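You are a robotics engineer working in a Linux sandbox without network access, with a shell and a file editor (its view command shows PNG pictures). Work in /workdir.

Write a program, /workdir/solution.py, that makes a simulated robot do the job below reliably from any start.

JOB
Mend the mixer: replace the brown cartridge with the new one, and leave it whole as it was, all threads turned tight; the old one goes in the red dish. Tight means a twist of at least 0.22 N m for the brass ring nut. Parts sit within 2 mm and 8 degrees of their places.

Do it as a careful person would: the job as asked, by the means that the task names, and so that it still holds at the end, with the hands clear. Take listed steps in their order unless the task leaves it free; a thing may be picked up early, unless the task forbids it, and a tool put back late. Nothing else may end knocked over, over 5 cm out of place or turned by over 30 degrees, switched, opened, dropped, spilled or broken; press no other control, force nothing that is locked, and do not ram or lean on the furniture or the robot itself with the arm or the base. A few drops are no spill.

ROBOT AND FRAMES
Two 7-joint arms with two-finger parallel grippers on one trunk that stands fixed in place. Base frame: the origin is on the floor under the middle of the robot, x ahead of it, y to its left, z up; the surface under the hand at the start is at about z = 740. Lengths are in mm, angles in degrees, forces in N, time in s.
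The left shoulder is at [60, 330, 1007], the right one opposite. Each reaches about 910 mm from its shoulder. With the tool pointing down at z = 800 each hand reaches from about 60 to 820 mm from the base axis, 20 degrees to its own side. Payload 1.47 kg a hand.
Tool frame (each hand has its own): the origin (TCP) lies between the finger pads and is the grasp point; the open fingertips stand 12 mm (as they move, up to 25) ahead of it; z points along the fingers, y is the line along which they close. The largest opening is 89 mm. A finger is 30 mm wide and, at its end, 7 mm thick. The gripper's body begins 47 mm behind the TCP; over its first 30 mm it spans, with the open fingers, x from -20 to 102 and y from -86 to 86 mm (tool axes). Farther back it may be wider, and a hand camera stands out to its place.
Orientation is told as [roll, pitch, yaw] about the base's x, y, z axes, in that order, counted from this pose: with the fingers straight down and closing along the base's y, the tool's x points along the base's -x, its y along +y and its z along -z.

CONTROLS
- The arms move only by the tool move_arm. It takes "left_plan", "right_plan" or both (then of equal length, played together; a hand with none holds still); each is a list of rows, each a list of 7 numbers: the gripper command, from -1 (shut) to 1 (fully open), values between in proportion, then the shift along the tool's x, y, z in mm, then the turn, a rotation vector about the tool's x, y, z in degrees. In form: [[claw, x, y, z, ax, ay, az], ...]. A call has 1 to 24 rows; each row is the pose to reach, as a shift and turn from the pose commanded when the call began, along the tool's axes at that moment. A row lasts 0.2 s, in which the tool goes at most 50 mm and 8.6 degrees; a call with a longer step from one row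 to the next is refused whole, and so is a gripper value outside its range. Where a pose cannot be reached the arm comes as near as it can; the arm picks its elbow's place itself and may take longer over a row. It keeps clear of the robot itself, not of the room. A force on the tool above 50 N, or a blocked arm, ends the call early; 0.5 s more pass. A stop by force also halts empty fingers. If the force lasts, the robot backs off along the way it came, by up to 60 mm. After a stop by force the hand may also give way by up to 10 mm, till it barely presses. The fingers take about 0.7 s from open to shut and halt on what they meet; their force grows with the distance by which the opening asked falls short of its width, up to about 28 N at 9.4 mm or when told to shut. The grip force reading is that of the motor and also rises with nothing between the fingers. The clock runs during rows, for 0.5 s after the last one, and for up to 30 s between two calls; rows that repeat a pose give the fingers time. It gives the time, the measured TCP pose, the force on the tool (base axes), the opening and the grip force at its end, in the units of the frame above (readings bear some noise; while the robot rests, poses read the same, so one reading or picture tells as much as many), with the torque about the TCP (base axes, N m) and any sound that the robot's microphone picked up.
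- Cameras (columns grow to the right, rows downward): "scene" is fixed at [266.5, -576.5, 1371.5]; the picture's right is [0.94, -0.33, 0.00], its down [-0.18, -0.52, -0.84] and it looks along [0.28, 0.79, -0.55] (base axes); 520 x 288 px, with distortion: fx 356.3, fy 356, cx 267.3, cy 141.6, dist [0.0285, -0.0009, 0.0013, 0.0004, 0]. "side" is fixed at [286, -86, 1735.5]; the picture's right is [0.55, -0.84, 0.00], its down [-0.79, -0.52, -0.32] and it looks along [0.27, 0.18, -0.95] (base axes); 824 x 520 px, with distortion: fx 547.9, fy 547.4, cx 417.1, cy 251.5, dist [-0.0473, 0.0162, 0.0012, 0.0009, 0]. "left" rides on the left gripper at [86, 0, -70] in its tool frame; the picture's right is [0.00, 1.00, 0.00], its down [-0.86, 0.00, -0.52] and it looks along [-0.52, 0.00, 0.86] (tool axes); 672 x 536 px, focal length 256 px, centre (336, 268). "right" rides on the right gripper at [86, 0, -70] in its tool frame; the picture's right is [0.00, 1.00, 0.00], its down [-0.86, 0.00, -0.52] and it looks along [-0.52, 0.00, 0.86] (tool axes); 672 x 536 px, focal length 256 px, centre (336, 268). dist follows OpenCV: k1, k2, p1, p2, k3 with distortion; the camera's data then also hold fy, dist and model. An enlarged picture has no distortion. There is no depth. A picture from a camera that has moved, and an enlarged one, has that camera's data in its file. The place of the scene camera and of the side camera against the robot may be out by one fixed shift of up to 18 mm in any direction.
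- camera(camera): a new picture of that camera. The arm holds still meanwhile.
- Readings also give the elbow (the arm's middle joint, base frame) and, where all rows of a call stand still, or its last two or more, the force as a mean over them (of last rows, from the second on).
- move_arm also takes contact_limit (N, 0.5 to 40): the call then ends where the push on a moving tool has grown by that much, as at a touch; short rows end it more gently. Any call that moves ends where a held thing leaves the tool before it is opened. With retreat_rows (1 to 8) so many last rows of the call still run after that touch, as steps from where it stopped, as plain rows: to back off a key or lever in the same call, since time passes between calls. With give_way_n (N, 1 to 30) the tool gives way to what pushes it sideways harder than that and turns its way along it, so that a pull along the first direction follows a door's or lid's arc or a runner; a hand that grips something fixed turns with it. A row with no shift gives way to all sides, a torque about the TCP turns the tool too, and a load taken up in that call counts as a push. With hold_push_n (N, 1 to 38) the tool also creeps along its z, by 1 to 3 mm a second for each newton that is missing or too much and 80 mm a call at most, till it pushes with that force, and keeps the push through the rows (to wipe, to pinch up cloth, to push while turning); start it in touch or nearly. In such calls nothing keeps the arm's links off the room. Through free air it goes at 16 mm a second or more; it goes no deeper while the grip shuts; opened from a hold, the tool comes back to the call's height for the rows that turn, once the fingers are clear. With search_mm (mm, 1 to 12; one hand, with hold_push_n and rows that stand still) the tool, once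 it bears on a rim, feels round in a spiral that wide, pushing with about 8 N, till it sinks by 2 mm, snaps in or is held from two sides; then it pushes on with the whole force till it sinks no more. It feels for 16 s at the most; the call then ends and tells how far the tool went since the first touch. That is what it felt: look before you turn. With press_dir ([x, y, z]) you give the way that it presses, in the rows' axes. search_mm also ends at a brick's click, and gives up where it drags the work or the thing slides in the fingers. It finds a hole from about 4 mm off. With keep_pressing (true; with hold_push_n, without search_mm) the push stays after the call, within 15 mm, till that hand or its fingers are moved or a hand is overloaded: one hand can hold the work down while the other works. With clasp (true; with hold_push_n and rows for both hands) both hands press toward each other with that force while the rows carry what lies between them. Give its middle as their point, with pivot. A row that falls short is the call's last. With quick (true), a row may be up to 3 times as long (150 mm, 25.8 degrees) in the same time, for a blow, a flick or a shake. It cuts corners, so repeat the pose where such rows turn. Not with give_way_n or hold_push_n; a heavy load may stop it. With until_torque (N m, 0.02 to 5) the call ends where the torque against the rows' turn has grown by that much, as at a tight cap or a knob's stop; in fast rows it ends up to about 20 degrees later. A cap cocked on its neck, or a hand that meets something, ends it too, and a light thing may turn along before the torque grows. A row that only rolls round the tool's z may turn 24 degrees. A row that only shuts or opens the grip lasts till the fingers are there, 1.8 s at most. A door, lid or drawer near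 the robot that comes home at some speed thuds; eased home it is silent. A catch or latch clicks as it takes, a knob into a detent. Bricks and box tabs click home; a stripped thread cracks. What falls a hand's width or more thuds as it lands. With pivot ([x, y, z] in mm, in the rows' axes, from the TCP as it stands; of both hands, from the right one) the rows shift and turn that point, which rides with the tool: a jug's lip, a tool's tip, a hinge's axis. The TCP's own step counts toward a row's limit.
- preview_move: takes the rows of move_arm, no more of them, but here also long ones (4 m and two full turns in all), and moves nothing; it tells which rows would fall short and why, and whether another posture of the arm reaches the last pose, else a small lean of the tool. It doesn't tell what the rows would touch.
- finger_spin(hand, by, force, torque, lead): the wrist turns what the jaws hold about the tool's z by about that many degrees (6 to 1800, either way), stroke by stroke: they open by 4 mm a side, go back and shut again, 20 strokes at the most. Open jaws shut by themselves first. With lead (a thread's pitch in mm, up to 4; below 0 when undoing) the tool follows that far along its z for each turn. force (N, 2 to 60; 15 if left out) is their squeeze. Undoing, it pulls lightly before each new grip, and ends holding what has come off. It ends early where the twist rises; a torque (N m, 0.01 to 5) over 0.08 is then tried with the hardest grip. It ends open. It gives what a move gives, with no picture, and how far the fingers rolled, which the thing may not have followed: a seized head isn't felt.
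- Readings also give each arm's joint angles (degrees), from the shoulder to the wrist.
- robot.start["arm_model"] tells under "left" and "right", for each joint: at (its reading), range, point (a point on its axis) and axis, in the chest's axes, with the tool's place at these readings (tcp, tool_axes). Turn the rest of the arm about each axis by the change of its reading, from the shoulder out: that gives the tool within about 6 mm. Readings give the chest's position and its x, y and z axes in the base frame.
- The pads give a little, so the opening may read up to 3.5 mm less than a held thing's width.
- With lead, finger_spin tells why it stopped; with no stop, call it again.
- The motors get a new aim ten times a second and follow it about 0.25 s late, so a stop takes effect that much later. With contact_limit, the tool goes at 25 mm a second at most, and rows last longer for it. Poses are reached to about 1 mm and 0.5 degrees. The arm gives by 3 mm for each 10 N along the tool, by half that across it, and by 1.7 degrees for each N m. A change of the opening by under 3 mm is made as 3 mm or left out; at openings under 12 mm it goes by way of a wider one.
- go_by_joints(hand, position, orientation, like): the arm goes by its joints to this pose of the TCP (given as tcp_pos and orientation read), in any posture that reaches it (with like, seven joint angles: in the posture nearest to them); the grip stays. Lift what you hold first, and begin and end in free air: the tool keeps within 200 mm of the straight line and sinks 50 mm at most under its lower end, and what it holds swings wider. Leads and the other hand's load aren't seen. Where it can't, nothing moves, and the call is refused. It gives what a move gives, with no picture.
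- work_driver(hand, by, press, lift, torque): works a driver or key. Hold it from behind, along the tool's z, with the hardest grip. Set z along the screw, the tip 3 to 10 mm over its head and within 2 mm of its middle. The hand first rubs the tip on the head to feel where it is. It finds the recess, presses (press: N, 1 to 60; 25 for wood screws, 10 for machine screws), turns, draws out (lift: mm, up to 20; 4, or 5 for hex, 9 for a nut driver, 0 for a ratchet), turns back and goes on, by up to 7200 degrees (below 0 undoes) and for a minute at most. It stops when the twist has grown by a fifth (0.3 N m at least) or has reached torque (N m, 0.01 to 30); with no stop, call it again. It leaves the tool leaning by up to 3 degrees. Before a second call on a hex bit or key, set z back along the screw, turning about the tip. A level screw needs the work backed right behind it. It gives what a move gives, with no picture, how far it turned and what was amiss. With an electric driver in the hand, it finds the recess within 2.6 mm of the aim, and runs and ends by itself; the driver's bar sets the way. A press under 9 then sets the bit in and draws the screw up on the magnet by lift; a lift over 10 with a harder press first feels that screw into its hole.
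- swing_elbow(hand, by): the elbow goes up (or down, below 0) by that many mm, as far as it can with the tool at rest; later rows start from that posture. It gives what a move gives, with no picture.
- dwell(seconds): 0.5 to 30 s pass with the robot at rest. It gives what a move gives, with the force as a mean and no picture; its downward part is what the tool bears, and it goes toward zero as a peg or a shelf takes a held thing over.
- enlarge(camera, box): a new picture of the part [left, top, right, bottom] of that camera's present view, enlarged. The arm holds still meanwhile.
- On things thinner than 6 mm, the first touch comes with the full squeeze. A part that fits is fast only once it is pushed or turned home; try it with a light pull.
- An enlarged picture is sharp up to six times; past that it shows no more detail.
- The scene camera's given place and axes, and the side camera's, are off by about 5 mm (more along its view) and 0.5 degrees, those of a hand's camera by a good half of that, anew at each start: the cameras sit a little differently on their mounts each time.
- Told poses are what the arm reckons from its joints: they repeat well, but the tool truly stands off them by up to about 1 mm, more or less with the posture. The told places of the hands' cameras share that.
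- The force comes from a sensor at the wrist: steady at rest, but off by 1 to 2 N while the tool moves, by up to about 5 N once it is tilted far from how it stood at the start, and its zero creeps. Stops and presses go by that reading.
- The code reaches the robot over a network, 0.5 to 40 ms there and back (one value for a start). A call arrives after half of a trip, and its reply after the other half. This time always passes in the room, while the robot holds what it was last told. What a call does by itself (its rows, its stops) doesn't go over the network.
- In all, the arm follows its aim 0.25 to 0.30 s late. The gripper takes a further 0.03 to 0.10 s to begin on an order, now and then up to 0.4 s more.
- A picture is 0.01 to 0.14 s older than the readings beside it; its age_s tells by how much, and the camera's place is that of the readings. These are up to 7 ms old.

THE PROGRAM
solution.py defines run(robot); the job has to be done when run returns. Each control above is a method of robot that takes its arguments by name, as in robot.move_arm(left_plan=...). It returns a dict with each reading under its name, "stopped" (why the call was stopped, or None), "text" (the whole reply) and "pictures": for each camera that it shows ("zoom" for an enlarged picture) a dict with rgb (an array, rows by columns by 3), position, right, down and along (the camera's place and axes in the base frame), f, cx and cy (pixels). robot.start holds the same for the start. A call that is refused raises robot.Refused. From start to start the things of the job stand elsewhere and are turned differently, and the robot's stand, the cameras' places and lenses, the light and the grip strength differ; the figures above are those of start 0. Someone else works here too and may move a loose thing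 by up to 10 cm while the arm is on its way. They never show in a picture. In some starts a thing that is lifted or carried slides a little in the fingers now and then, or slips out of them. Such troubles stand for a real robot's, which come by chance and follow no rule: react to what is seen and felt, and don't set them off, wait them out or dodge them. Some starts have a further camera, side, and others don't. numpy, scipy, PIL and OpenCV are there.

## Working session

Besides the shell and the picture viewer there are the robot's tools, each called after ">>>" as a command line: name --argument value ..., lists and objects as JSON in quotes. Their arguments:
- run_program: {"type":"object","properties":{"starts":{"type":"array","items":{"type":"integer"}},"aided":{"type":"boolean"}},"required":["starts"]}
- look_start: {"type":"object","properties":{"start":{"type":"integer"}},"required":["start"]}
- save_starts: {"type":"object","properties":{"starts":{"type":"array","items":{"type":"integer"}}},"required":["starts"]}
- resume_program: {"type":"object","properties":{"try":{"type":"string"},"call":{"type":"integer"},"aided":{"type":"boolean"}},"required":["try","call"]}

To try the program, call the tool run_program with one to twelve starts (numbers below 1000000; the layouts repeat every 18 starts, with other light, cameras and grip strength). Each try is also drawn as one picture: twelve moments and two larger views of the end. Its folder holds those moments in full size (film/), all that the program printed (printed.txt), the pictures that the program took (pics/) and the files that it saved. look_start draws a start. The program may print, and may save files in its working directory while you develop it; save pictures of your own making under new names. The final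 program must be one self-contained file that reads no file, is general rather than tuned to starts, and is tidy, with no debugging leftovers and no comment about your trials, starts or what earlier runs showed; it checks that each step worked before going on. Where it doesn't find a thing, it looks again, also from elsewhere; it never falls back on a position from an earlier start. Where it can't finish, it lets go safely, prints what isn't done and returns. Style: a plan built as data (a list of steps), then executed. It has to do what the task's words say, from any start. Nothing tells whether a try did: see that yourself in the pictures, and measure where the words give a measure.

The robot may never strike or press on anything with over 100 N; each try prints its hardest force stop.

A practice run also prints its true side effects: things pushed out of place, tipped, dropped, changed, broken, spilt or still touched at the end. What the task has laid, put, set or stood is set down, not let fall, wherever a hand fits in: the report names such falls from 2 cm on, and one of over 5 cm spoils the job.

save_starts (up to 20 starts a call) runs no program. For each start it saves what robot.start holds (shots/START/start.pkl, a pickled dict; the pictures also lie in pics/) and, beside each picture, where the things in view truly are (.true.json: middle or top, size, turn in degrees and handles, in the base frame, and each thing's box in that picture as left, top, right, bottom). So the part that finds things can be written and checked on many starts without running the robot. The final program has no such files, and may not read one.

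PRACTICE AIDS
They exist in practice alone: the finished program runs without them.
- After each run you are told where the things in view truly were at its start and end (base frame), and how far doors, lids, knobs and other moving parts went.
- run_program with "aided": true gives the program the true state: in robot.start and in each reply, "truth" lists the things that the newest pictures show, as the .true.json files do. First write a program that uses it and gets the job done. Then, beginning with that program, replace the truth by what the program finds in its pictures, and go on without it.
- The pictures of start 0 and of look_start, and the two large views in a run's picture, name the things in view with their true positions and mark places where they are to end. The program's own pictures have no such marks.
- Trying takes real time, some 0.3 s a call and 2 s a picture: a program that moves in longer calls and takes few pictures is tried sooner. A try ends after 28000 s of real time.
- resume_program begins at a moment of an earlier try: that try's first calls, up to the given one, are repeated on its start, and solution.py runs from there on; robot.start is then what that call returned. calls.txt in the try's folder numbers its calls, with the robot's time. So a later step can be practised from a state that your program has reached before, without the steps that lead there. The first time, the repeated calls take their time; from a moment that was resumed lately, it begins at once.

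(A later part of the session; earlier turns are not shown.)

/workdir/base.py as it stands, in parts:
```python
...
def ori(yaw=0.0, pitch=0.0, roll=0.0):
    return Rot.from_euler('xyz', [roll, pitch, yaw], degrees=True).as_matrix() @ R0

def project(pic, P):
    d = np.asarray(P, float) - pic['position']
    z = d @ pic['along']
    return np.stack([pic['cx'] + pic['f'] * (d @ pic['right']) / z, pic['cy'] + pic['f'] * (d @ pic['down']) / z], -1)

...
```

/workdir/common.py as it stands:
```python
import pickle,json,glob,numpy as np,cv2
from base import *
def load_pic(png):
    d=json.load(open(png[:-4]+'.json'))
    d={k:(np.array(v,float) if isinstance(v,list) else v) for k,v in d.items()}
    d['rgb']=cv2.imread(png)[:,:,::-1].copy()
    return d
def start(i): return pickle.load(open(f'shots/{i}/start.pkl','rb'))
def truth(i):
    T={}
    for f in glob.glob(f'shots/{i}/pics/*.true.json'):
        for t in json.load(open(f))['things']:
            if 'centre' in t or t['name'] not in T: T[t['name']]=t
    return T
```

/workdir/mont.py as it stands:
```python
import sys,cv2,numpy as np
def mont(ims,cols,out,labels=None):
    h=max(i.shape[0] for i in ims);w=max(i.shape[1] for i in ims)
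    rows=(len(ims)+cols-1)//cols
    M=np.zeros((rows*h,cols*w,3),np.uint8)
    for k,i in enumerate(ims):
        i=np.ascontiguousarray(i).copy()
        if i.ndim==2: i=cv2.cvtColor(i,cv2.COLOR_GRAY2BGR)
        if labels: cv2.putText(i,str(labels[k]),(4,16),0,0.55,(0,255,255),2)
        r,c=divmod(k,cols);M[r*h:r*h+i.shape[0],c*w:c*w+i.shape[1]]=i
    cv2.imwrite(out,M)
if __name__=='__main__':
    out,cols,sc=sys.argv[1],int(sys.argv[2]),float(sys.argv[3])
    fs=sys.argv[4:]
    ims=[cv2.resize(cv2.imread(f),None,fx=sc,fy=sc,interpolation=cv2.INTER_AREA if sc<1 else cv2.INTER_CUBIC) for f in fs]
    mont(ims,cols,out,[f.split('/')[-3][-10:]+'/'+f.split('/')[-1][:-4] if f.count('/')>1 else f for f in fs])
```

```bash
cd /workdir; cat > showlog.py <<'E'
import pickle,sys,numpy as np
def show(run,a=0,b=10**9,things=()):
    L=pickle.load(open(f'runs/{run}/log.pkl','rb'))
    for i,(n,kw,r) in enumerate(L):
        if not a<=i<=b: continue
        h='right' if 'right_plan' in kw or kw.get('hand')=='right' else 'left'
        if n in('camera','enlarge'):
            print(i,n,kw.get('tag',''),[(t['name'][-9:],t['centre'],t['yaw'],t['tilt']) for t in r.get('truth',[]) if 'centre' in t and any(k in t['name'] for k in things)]);continue
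        if h+'_tcp_pos' not in r: print(i,n);continue
        ex={k:v for k,v in kw.items() if 'plan' not in k}
        pl=kw.get(h+'_plan')
        print(i,h[0],r['t'],len(pl) if pl else n,np.round(pl[-1],1).tolist() if pl and '-v' in sys.argv else '',ex or '',r[h+'_tcp_pos'],r[h+'_orientation'],'F',r[h+'_ft_force'],'Tz',r[h+'_ft_torque'][2],'w',r[h+'_width'],(r['stopped'] or '')[-70:-50] and 'STOP '+r['stopped'].split('): ')[-1][:28],r.get('heard',''))
if __name__=='__main__':
    show(sys.argv[1],int(sys.argv[2]),int(sys.argv[3]),[s for s in sys.argv[4:] if s!='-v'])
E
python3 - <<'E'
import pickle
for s in (4,9,13,8):
    L=pickle.load(open(f'runs/010_start{s}/log.pkl','rb'));prev=None
    for i,(n,kw,r) in enumerate(L):
        for t in r.get('truth',[]):
            if t['name']=='mixer tap body' and (t['centre'],t['yaw'])!=prev: prev=(t['centre'],t['yaw']);print(s,i,prev)
E
python3 showlog.py 010_start4 48 72 body
```

```text
4 2 ([653.0, 140.0, 803.0], -90.0)
4 71 ([655.0, 143.0, 803.0], -88.0)
4 84 ([655.0, 143.0, 803.0], -87.0)
4 87 ([655.0, 143.0, 803.0], -88.0)
4 191 ([655.0, 144.0, 803.0], -87.0)
9 0 ([603.0, 90.0, 803.0], -90.0)
9 71 ([604.0, 91.0, 803.0], -89.0)
13 0 ([603.0, 90.0, 803.0], -90.0)
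13 178 ([603.0, 91.0, 803.0], -89.0)
8 0 ([503.0, 190.0, 803.0], -90.0)
8 79 ([504.0, 190.0, 803.0], -90.0)
48 l 40.7 2   [677.2, 137.9, 886.6] [0.0, 0.1, 0.2] F [-0.9, -2.4, 0.3] Tz 0.03 w 47.3  
49 l 41.9 3   [677.2, 139.3, 898.2] [0.0, 0.0, 0.3] F [0.5, 0.0, -0.4] Tz 0.0 w 47.3  pop
50 l 42.8 2   [677.4, 139.0, 939.9] [0.0, 0.1, 0.2] F [0.4, -0.1, -0.4] Tz 0.01 w 47.3  
51 camera  [(' tap body', [653.0, 140.0, 803.0], -90.0, 0)]
52 enlarge held chrome dome cover [(' tap body', [653.0, 140.0, 803.0], -90.0, 0)]
53 l 44.5 4   [600.9, 263.8, 939.9] [0.1, -0.1, 30.2] F [-0.3, -0.1, -0.4] Tz -0.01 w 47.3  
54 l 46.0 4   [601.1, 263.9, 792.6] [0.1, -0.1, 30.1] F [0.5, 0.3, -0.3] Tz 0.01 w 47.3  
55 camera  [(' tap body', [653.0, 140.0, 803.0], -90.0, 0)]
56 enlarge held chrome dome cover [(' tap body', [653.0, 140.0, 803.0], -90.0, 0)]
57 l 48.1 7  {'contact_limit': 2.5} [601.3, 263.9, 778.6] [0.1, 0.0, 30.1] F [0.0, 0.2, 0.2] Tz 0.0 w 47.3 STOP the force on the tool change 
58 l 49.3 2   [601.3, 263.9, 778.6] [0.1, 0.0, 30.1] F [0.2, -0.1, -0.2] Tz 0.01 w 64.4  
59 l 50.9 5   [601.8, 265.2, 940.0] [0.1, -0.1, 30.2] F [0.1, 0.5, -0.5] Tz 0.0 w 64.4  
60 l 52.4 4   [677.7, 139.4, 939.1] [-0.1, 0.0, 0.0] F [-0.2, 0.0, 0.1] Tz 0.0 w 64.4  
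61 camera  [(' tap body', [653.0, 140.0, 803.0], -90.0, 0)]
62 enlarge tap brass ring nut [(' tap body', [653.0, 140.0, 803.0], -90.0, 0)]
63 l 53.6 2   [677.9, 140.4, 940.2] [-0.1, -0.1, 0.1] F [0.2, 0.3, 0.0] Tz 0.0 w 54.3  
64 l 54.6 2   [677.6, 141.2, 884.7] [-0.1, -0.1, 0.2] F [0.5, 0.1, 0.5] Tz 0.01 w 54.3  
65 l 56.3 2   [677.5, 138.0, 885.1] [-0.2, 0.0, -0.1] F [2.2, -3.0, 0.9] Tz 0.04 w 38.4  
66 l 57.5 2   [677.2, 140.3, 884.0] [-0.1, 0.0, 0.0] F [0.1, 0.2, -0.1] Tz 0.0 w 51.5  
67 l 58.4 2   [677.1, 140.2, 883.9] [0.0, 0.1, 30.4] F [0.0, 0.2, 0.1] Tz 0.0 w 51.5  
68 l 59.8 2   [678.3, 139.3, 884.7] [-0.2, 0.0, 30.2] F [3.0, -2.4, -0.2] Tz 0.06 w 38.4  
69 l 61.7 7   [674.3, 138.8, 884.8] [0.1, -0.4, 165.0] F [-6.0, -0.2, 2.2] Tz -0.03 w 38.4  
70 l 63.7 7   [677.5, 136.7, 885.3] [-0.1, -0.4, -60.0] F [0.9, -4.8, -0.9] Tz -0.02 w 38.4  
71 l 64.5 1   [678.9, 140.8, 885.3] [-0.1, -0.1, -59.7] F [5.8, -2.7, -5.8] Tz 0.02 w 38.4  
72 l 65.2 1   [679.1, 140.8, 885.1] [-0.2, -0.1, -59.7] F [3.8, -1.0, -0.9] Tz 0.01 w 38.4  
```

```bash
cd /workdir; cat >> common.py <<'E'

def shots(run):
    """yield (tag, picture, reply) for every picture in a run"""
    L=pickle.load(open(f'runs/{run}/log.pkl','rb'))
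    files={}
    for f in sorted(glob.glob(f'runs/{run}/pics/*.json')):
        if f.endswith('.true.json'): continue
        d=json.load(open(f)); files.setdefault((f.split('_')[-1][:-5],tuple(d['position']),d['f'],d['cx'],d['cy'],d['age_s']),f[:-5]+'.png')
    out=[];last=None
    for i,(n,kw,r) in enumerate(L):
        if 'left_tcp_pos' in r: last=r
        for c,p in r['pictures'].items():
            k=(c,tuple(np.round(p['position'],4).tolist()),p['f'],p['cx'],p['cy'],p['age_s'])
            if k in files: out.append(dict(i=i,cam=c,tag=kw.get('tag',''),file=files[k],rep=r,last=last))
    return out
def tmap(rep): return {t['name']:t for t in rep.get('truth',[]) if 'centre' in t}
E
python3 - <<'E'
from common import *
from mont import mont
S=shots('010_start8');print([(s['i'],s['tag']) for s in S if s['tag']]); print(S[-1]['rep'].keys())
ims=[];lab=[]
for st in (8,9,13):
    S=[s for s in shots(f'010_start{st}') if s['tag']]
    for tag in ('cal','held chrome mixer lever','held chrome dome cover','held brass ring nut','tap brown cartridge','bore'):
        s=[s for s in S if s['tag']==tag][0]
        ims.append(cv2.resize(cv2.imread(s['file']),None,fx=.47,fy=.47,interpolation=cv2.INTER_AREA));lab.append(st)
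mont(ims,6,'v/a.png',lab)
E
```

```text
[(4, 'survey'), (8, 'cal'), (11, 'cal'), (14, 'cal'), (17, 'cal'), (21, 'cal'), (24, 'cal'), (28, 'tap chrome mixer lever'), (35, 'held chrome mixer lever'), (39, 'held chrome mixer lever'), (45, 'tap chrome dome cover'), (52, 'held chrome dome cover'), (56, 'held chrome dome cover'), (62, 'tap brass ring nut'), (108, 'held brass ring nut'), (112, 'held brass ring nut'), (118, 'tap brown cartridge'), (125, 'held brown cartridge'), (129, 'held brown cartridge'), (135, 'bore'), (138, 'far brown cartridge'), (143, 'near brown cartridge'), (148, 'held brown cartridge'), (152, 'held brown cartridge'), (158, 'far brass ring nut'), (163, 'near brass ring nut'), (168, 'held brass ring nut'), (172, 'held brass ring nut'), (176, 'end')]
dict_keys(['stopped', 'text', '4.47 times; it has an f, cx and cy of its own', 'truth', 'pictures'])
```

View /workdir/v/a.png

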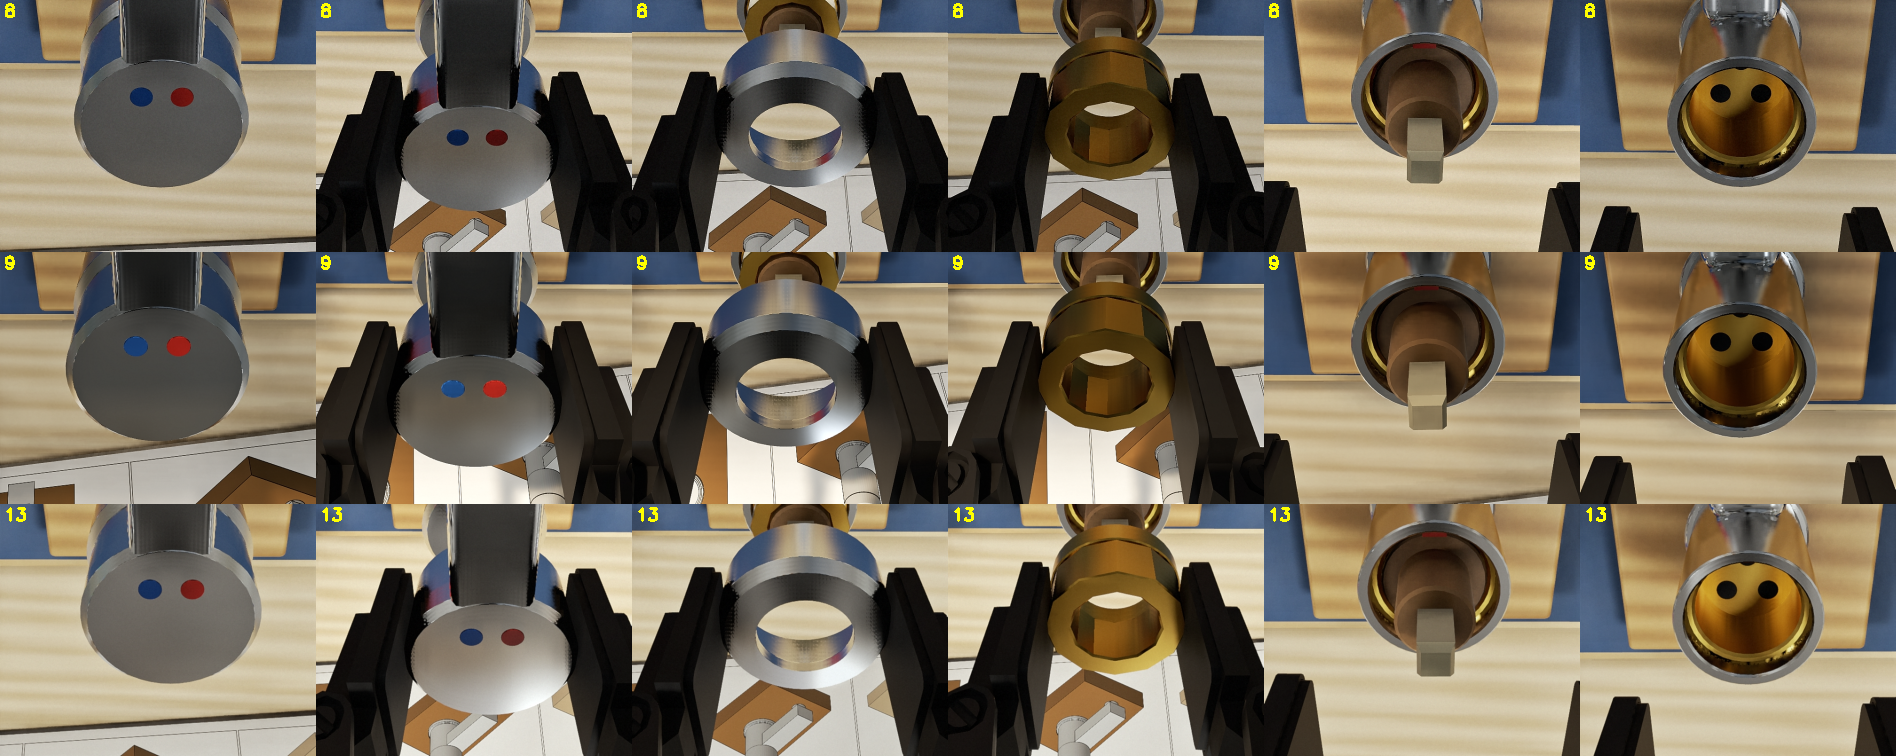

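```bash
cd /workdir; cat > t_cal.py <<'E'
from common import *
from scipy.optimize import least_squares
def dots(pic):
    im=cv2.GaussianBlur(pic['rgb'].astype(np.float32),(0,0),1.0)
    s=im.sum(2)+30
    out=[]
    for ch in ((im[...,0]-np.maximum(im[...,1],im[...,2]))/s,(im[...,2]-im[...,0])/s):
        n,l,st,c=cv2.connectedComponentsWithStats((ch>0.14).astype(np.uint8))
        cand=[]
        for k in range(1,n):
            x,y,w,h,a=st[k]
            if a>200 and a>0.68*w*h and .5<w/h<2 and w<90: cand.append(c[k])
        out.append(cand)
    best=min(((np.linalg.norm(a-b),a,b) for a in out[0] for b in out[1]),key=lambda t:t[0])
    return best[1],best[2]
def corr(pic,d):
    M=np.array([pic['right'],pic['down'],pic['along']])
    q=dict(pic);q['position']=pic['position']+M.T@d[:3]
    M2=Rot.from_rotvec(d[3:6],degrees=True).as_matrix()@M
    q['right'],q['down'],q['along']=M2
    return q
if __name__=='__main__':
  np.set_printoptions(precision=2,suppress=True,linewidth=160)
  CAL={}
  for st in (1,4,5,8,9,12,13,17):
    S=[s for s in shots(f'010_start{st}') if s['tag'] in('cal',)]
    pics=[load_pic(s['file']) for s in S];D=[dots(p) for p in pics]
    c=np.array(truth(st)['chrome dome cover']['centre'])
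    def res(x):
        r=[]
        for p,d in zip(pics,D):
            r+=list((project(corr(p,x[:6]),x[6:].reshape(2,3))-np.array(d)).ravel()/p['f']*130)
        return np.r_[np.array(r)/0.1,x[:3]/3,x[3:6]/.5,(x[8]-904.2)/.05,(x[11]-904.2)/.05]
    x=least_squares(res,np.r_[np.zeros(6),c[0]-10,c[1]+6,904,c[0]-10,c[1]-6,904]).x
    r=res(x)[:-8]*.1
    P=x[6:].reshape(2,3)
    off=[]
    for s,p in zip(S,pics):
        o=s['last']['left_orientation'];R=ori(o[2],o[1],o[0]);q=corr(p,x[:6])
        off.append(np.r_[R.T@(p['position']-s['last']['left_tcp_pos']),R.T@(q['position']-s['last']['left_tcp_pos']),R.T@q['along']*100])
    off=np.array(off)
    print(st,'d',x[:6],'mid',P.mean(0)-[c[0],c[1],0],'sep %.2f'%np.linalg.norm(P[0]-P[1]),'rms %.2f'%r.std(),'told',off.mean(0)[:3],off.std(0)[:3].max().round(2),'true',off.mean(0)[3:])
    CAL[st]=x
  pickle.dump(CAL,open('cal010.pkl','wb'))
E
python3 t_cal.py
```

```text
Traceback (most recent call last):
  File "/workdir/t_cal.py", line 27, in <module>
    pics=[load_pic(s['file']) for s in S];D=[dots(p) for p in pics]
                                             ~~~~^^^
  File "/workdir/t_cal.py", line 14, in dots
    best=min(((np.linalg.norm(a-b),a,b) for a in out[0] for b in out[1]),key=lambda t:t[0])
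ValueError: min() iterable argument is empty
```

```bash
cd /workdir; python3 - <<'E'
import re
s=open('t_cal.py').read()
a=s.index('def dots');b=s.index('def corr')
s=s[:a]+'''def dots(pic,c):
    step=.1;g=np.arange(-25,25,step)
    X,Y=np.meshgrid(g+c[0]-10,g+c[1])
    uv=project(pic,np.stack([X,Y,X*0+904],-1)).astype(np.float32)
    im=cv2.remap(pic['rgb'],uv[...,0],uv[...,1],1).astype(np.float32)
    im=cv2.GaussianBlur(im,(0,0),1.5)
    s=im.sum(2)+30
    out=[]
    k=np.hypot(*np.mgrid[-45:46,-45:46])*step
    K=(k<2.3)/(k<2.3).sum()-((k>3.3)&(k<4.5))/((k>3.3)&(k<4.5)).sum()
    for ch in ((im[...,0]-np.maximum(im[...,1],im[...,2]))/s,(im[...,2]-im[...,0])/s):
        r=cv2.filter2D(ch,-1,K)
        j,i=np.unravel_index(r.argmax(),r.shape)
        d=np.hypot(X-X[j,i],Y-Y[j,i])
        lo=np.median(ch[(d>3.5)&(d<4.5)]);hi=np.median(ch[d<2])
        w=np.clip((ch-lo)/(hi-lo)*3-1,0,1)*(d<4)
        P=[(X*w).sum()/w.sum(),(Y*w).sum()/w.sum(),904]
        out.append(project(pic,P))
    return out
'''+s[b:]
s=s.replace("D=[dots(p) for p in pics]\n    c=np.array(truth(st)['chrome dome cover']['centre'])","c=np.array(truth(st)['chrome dome cover']['centre']);D=[dots(p,c) for p in pics]")
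open('t_cal.py','w').write(s)
E
python3 t_cal.py
```

```text
1 d [ 17.67 -52.76  21.11  23.6    6.3   -1.55] mid [-18.4    0.28 904.21] sep 7.61 rms 4.81 told [ 86.35   0.4  -70.41] 1.12 true [120.59  18.05 -25.06 -81.17 -11.14  57.34]
4 d [-13.25  -1.47  -2.54  -1.23  -4.38  -0.63] mid [ -8.84  -3.47 904.19] sep 8.95 rms 4.33 told [ 86.03   0.09 -70.27] 0.82 true [ 88.6  -13.16 -71.68 -49.78   7.67  86.39]
5 d [  8.13 -47.8    5.08  19.15   2.64  -1.54] mid [-11.59   1.26 904.2 ] sep 8.92 rms 5.30 told [ 86.38  -0.41 -70.25] 1.06 true [124.69   7.73 -41.21 -76.77  -4.96  63.89]
8 d [  7.37 -46.75   3.71  18.16   3.01  -1.27] mid [-14.01  -0.5  904.2 ] sep 8.71 rms 5.02 told [ 86.51   0.38 -70.62] 1.18 true [124.61   7.69 -43.24 -75.72  -5.38  65.1 ]
9 d [  7.07 -40.36   6.76  17.05   1.86  -1.84] mid [-11.8    0.88 904.2 ] sep 8.88 rms 5.59 told [ 86.34  -0.29 -70.2 ] 0.88 true [117.38   6.75 -43.53 -74.49  -3.59  66.62]
12 d [  7.48 -42.12  -1.29  16.73   1.79  -1.48] mid [-14.44  -1.   904.2 ] sep 8.54 rms 5.38 told [ 86.18   0.34 -70.57] 1.2 true [122.88   7.87 -49.88 -74.12  -3.57  67.04]
13 d [  3.12 -42.76   7.04  18.04   1.7   -1.85] mid [-14.82   0.48 904.2 ] sep 8.71 rms 5.36 told [ 85.93  -0.15 -70.39] 1.11 true [118.88   2.95 -42.25 -75.63  -3.35  65.33]
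17 d [  4.26 -43.78   4.46  18.22   1.75  -1.22] mid [-14.8   -0.72 904.2 ] sep 8.72 rms 5.27 told [ 86.08   0.46 -70.4 ] 1.05 true [121.23   4.73 -43.93 -75.84  -3.37  65.09]
```

```bash
cd /workdir; python3 - <<'E'
from common import *
from mont import mont
np.set_printoptions(precision=1,suppress=True,linewidth=200)
for st in (1,4,8):
    S=[s for s in shots(f'010_start{st}') if s['tag']]
    o=[]
    for s in S[:14]:
        p=s['rep']['pictures']['zoom'];l=s['last'];a=l['left_orientation'];R=ori(a[2],a[1],a[0])
        o.append(str(p['position']-l['left_tcp_pos']-R@[86,0,-70])+'%d'%a[2])
    print(st,' '.join(o))
S=[s for s in shots('010_start4') if s['tag']=='cal']
mont([cv2.resize(cv2.imread(s['file']),None,fx=.45,fy=.45) for s in S],6,'v/a.png')
E
```

```text
1 [-1.  -1.5 -0.3]0 [-1.  -1.4  0.7]0 [-0.6 -1.5 -0.2]90 [-0.6 -1.5  0.5]179 [-0.8 -1.4  0.5]-89 [-0.1 -1.3  0.6]-179 [-1.2 -1.7  0.5]90 [-0.8 -1.6  0.7]0 [-0.8 -1.4  0.9]0 [-1.  -1.8  0.7]30 [-1.6 -1.7  0.5]0 [-0.7 -1.7  0.2]0 [-0.9 -1.5  0.3]29 [-1.1 -2.   0. ]0
4 [-1.1  0.7  0.1]0 [-1.1  0.7  0.3]0 [-0.9 -0.1  0.6]90 [-0.6  1.   0.4]-180 [-1.   0.9  0.4]-89 [-0.9  0.   0.2]-179 [-0.9  0.4 -0.1]89 [-1.3  0.6  0.4]0 [-1.4  1.   0.9]0 [-1.1  0.3  0.5]29 [-1.2  0.6  0.3]0 [-1.4  0.4 -0. ]0 [-1.2  0.5  0.4]30 [-1.2  1.   0.3]0
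8 [-1.2 -2.1 -0. ]0 [-0.9 -1.6  0.6]0 [-0.6 -1.8  0.7]90 [-0.1 -2.1  0.4]-179 [-0.5 -1.2  0.9]-90 [-0.1 -1.3  0.9]179 [-0.5 -1.8  0.4]89 [-1.1 -1.3  0.4]0 [-1.4 -1.8  0.9]0 [-1.  -1.5  0.3]30 [-1.3 -2.4  0.6]0 [-0.8 -1.6  0.2]0 [-1.2 -1.6  0.5]29 [-1.2 -2.   0.4]0
```

View /workdir/v/a.png

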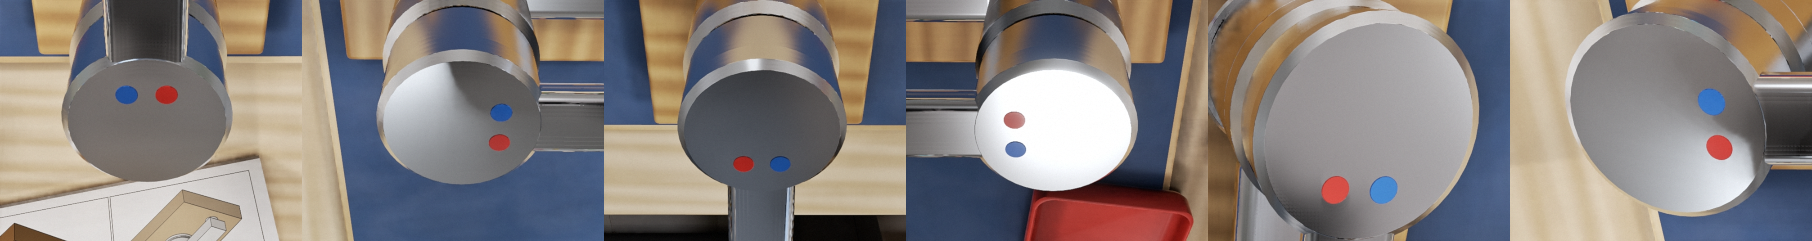

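```bash
cd /workdir; ls; cat base.py; cat devlog.py; cat common.py; cat showlog.py; cat mont.py
```

```text
base.py
cal010.pkl
common.py
devlog.py
mont.py
pics
runs
shots
showlog.py
solution.py
start0
t_cal.py
v
import math
import numpy as np
import cv2
from scipy.spatial.transform import Rotation as Rot

R0 = np.diag([-1.0, 1.0, -1.0])

def ori(yaw=0.0, pitch=0.0, roll=0.0):
    return Rot.from_euler('xyz', [roll, pitch, yaw], degrees=True).as_matrix() @ R0

def project(pic, P):
    d = np.asarray(P, float) - pic['position']
    z = d @ pic['along']
    return np.stack([pic['cx'] + pic['f'] * (d @ pic['right']) / z, pic['cy'] + pic['f'] * (d @ pic['down']) / z], -1)

class Arm:
    def __init__(s, robot, side):
        s.r, s.side = robot, side
        s.last = robot.start
        s.p = np.array(robot.start[side + '_tcp_pos'], float)
        o = robot.start[side + '_orientation']
        s.R = ori(o[2], o[1], o[0])
        s.g = 1.0 if robot.start[side+'_width']>85 else -1.0
    def sync(s, rep=None):
        rep = rep or s.last
        s.last = rep
        s.p = np.array(rep[s.side + '_tcp_pos'], float)
        o = rep[s.side + '_orientation']
        s.R = ori(o[2], o[1], o[0])
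    def show(s, tag=''):
        l = s.last; k = s.side + '_'
        print(tag, 't', l['t'], 'p', l[k+'tcp_pos'], 'o', l[k+'orientation'], 'F', l[k+'ft_force'], 'T', l[k+'ft_torque'], 'w', l[k+'width'], 'gf', l[k+'grip_force'], 'j7', l[k+'joint angles'][6])
        for line in l['text'].split('\n'):
            if not line.startswith(('left_', 'right_', 't:', 'chest', 'left joints', 'right joints')): print('     |', line)
    def rows(s, p, R, step=40, astep=8, g=None, n=None):
        d = s.R.T @ (np.asarray(p, float) - s.p)
        rv = Rot.from_matrix(s.R.T @ R).as_rotvec(degrees=True)
        n = n or max(1, math.ceil(np.linalg.norm(d) / step), math.ceil(np.linalg.norm(rv) / astep))
        return [[s.g if g is None else g, *(d * k / n), *(rv * k / n)] for k in range(1, n + 1)]
    def go(s, p=None, R=None, step=40, astep=8, hold=0, **kw):
        p = s.p if p is None else np.asarray(p, float)
        R = s.R if R is None else R
        while True:
            rows = s.rows(p, R, step, astep)
            done = len(rows) + hold <= 24
            rows = rows + [rows[-1]] * hold if done else rows[:min(24,len(rows)-1)]
            s.last = s.r.move_arm(**{s.side + '_plan': [[float(x) for x in r] for r in rows]}, **kw)
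            if s.last['stopped'] or 'hold_push_n' in kw or 'give_way_n' in kw:
                s.sync(); return s.last
            s.p = s.p + s.R @ np.array(rows[-1][1:4]); s.R = s.R @ Rot.from_rotvec(rows[-1][4:], degrees=True).as_matrix()
            if done: return s.last
    def grip(s, w):
        s.g = float(np.clip(w / 89 * 2 - 1, -1, 1))
        s.last = s.r.move_arm(**{s.side + '_plan': [[s.g, 0, 0, 0, 0, 0, 0]] * 2})
        return s.last
    def zoom(s, P, half=56, cam=None):
        cam = cam or s.side
        pic = s.r.camera(camera=cam)['pictures'][cam]
        u, v = project(pic, P)
        return s.r.enlarge(camera=cam, box=[int(u - half), int(v - half*0.8), int(u + half), int(v + half*0.8)])['pictures']['zoom']

def tr(rep):
    for t in rep.get('truth', []):
        if 'centre' in t and any(k in t['name'] for k in ('cartridge','dome','lever','nut')): print('     T', t['name'], t['centre'], t['yaw'], t['tilt'], t['foot_top_z'])

import pickle as _pickle
class _Spy:
    def __init__(s, robot):
        s._r = robot; s.start = robot.start; s.Refused = robot.Refused; s.log = [('start', {}, s._strip(robot.start))]
    def _strip(s, rep):
        o = dict(rep)
        o['pictures'] = {c: {k: v for k, v in p.items() if k != 'rgb'} for c, p in rep.get('pictures', {}).items()}
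        return o
    def __getattr__(s, name):
        fn = getattr(s._r, name)
        def call(**kw):
            rep = fn(**kw)
            s.log.append((name, kw, s._strip(rep)))
            return rep
        return call
_run = run
def run(robot):
    spy = _Spy(robot)
    try:
        _run(spy)
    finally:
        _pickle.dump(spy.log, open('log.pkl', 'wb'))
import pickle,json,glob,numpy as np,cv2
from base import *
def load_pic(png):
    d=json.load(open(png[:-4]+'.json'))
    d={k:(np.array(v,float) if isinstance(v,list) else v) for k,v in d.items()}
    d['rgb']=cv2.imread(png)[:,:,::-1].copy()
    return d
def start(i): return pickle.load(open(f'shots/{i}/start.pkl','rb'))
def truth(i):
    T={}
    for f in glob.glob(f'shots/{i}/pics/*.true.json'):
        for t in json.load(open(f))['things']:
            if 'centre' in t or t['name'] not in T: T[t['name']]=t
    return T

def shots(run):
    """yield (tag, picture, reply) for every picture in a run"""
    L=pickle.load(open(f'runs/{run}/log.pkl','rb'))
    files={}
    for f in sorted(glob.glob(f'runs/{run}/pics/*.json')):
        if f.endswith('.true.json'): continue
        d=json.load(open(f)); files.setdefault((f.split('_')[-1][:-5],tuple(d['position']),d['f'],d['cx'],d['cy'],d['age_s']),f[:-5]+'.png')
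    out=[];last=None
    for i,(n,kw,r) in enumerate(L):
        if 'left_tcp_pos' in r: last=r
        for c,p in r['pictures'].items():
            k=(c,tuple(np.round(p['position'],4).tolist()),p['f'],p['cx'],p['cy'],p['age_s'])
            if k in files: out.append(dict(i=i,cam=c,tag=kw.get('tag',''),file=files[k],rep=r,last=last))
    return out
def tmap(rep): return {t['name']:t for t in rep.get('truth',[]) if 'centre' in t}
import pickle,sys,numpy as np
def show(run,a=0,b=10**9,things=()):
    L=pickle.load(open(f'runs/{run}/log.pkl','rb'))
    for i,(n,kw,r) in enumerate(L):
        if not a<=i<=b: continue
        h='right' if 'right_plan' in kw or kw.get('hand')=='right' else 'left'
        if n in('camera','enlarge'):
            print(i,n,kw.get('tag',''),[(t['name'][-9:],t['centre'],t['yaw'],t['tilt']) for t in r.get('truth',[]) if 'centre' in t and any(k in t['name'] for k in things)]);continue
        if h+'_tcp_pos' not in r: print(i,n);continue
        ex={k:v for k,v in kw.items() if 'plan' not in k}
        pl=kw.get(h+'_plan')
        print(i,h[0],r['t'],len(pl) if pl else n,np.round(pl[-1],1).tolist() if pl and '-v' in sys.argv else '',ex or '',r[h+'_tcp_pos'],r[h+'_orientation'],'F',r[h+'_ft_force'],'Tz',r[h+'_ft_torque'][2],'w',r[h+'_width'],(r['stopped'] or '')[-70:-50] and 'STOP '+r['stopped'].split('): ')[-1][:28],r.get('heard',''))
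if __name__=='__main__':
    show(sys.argv[1],int(sys.argv[2]),int(sys.argv[3]),[s for s in sys.argv[4:] if s!='-v'])
import sys,cv2,numpy as np
def mont(ims,cols,out,labels=None):
    h=max(i.shape[0] for i in ims);w=max(i.shape[1] for i in ims)
    rows=(len(ims)+cols-1)//cols
    M=np.zeros((rows*h,cols*w,3),np.uint8)
    for k,i in enumerate(ims):
        i=np.ascontiguousarray(i).copy()
        if i.ndim==2: i=cv2.cvtColor(i,cv2.COLOR_GRAY2BGR)
        if labels: cv2.putText(i,str(labels[k]),(4,16),0,0.55,(0,255,255),2)
        r,c=divmod(k,cols);M[r*h:r*h+i.shape[0],c*w:c*w+i.shape[1]]=i
    cv2.imwrite(out,M)
if __name__=='__main__':
    out,cols,sc=sys.argv[1],int(sys.argv[2]),float(sys.argv[3])
    fs=sys.argv[4:]
    ims=[cv2.resize(cv2.imread(f),None,fx=sc,fy=sc,interpolation=cv2.INTER_AREA if sc<1 else cv2.INTER_CUBIC) for f in fs]
    mont(ims,cols,out,[f.split('/')[-3][-10:]+'/'+f.split('/')[-1][:-4] if f.count('/')>1 else f for f in fs])
```

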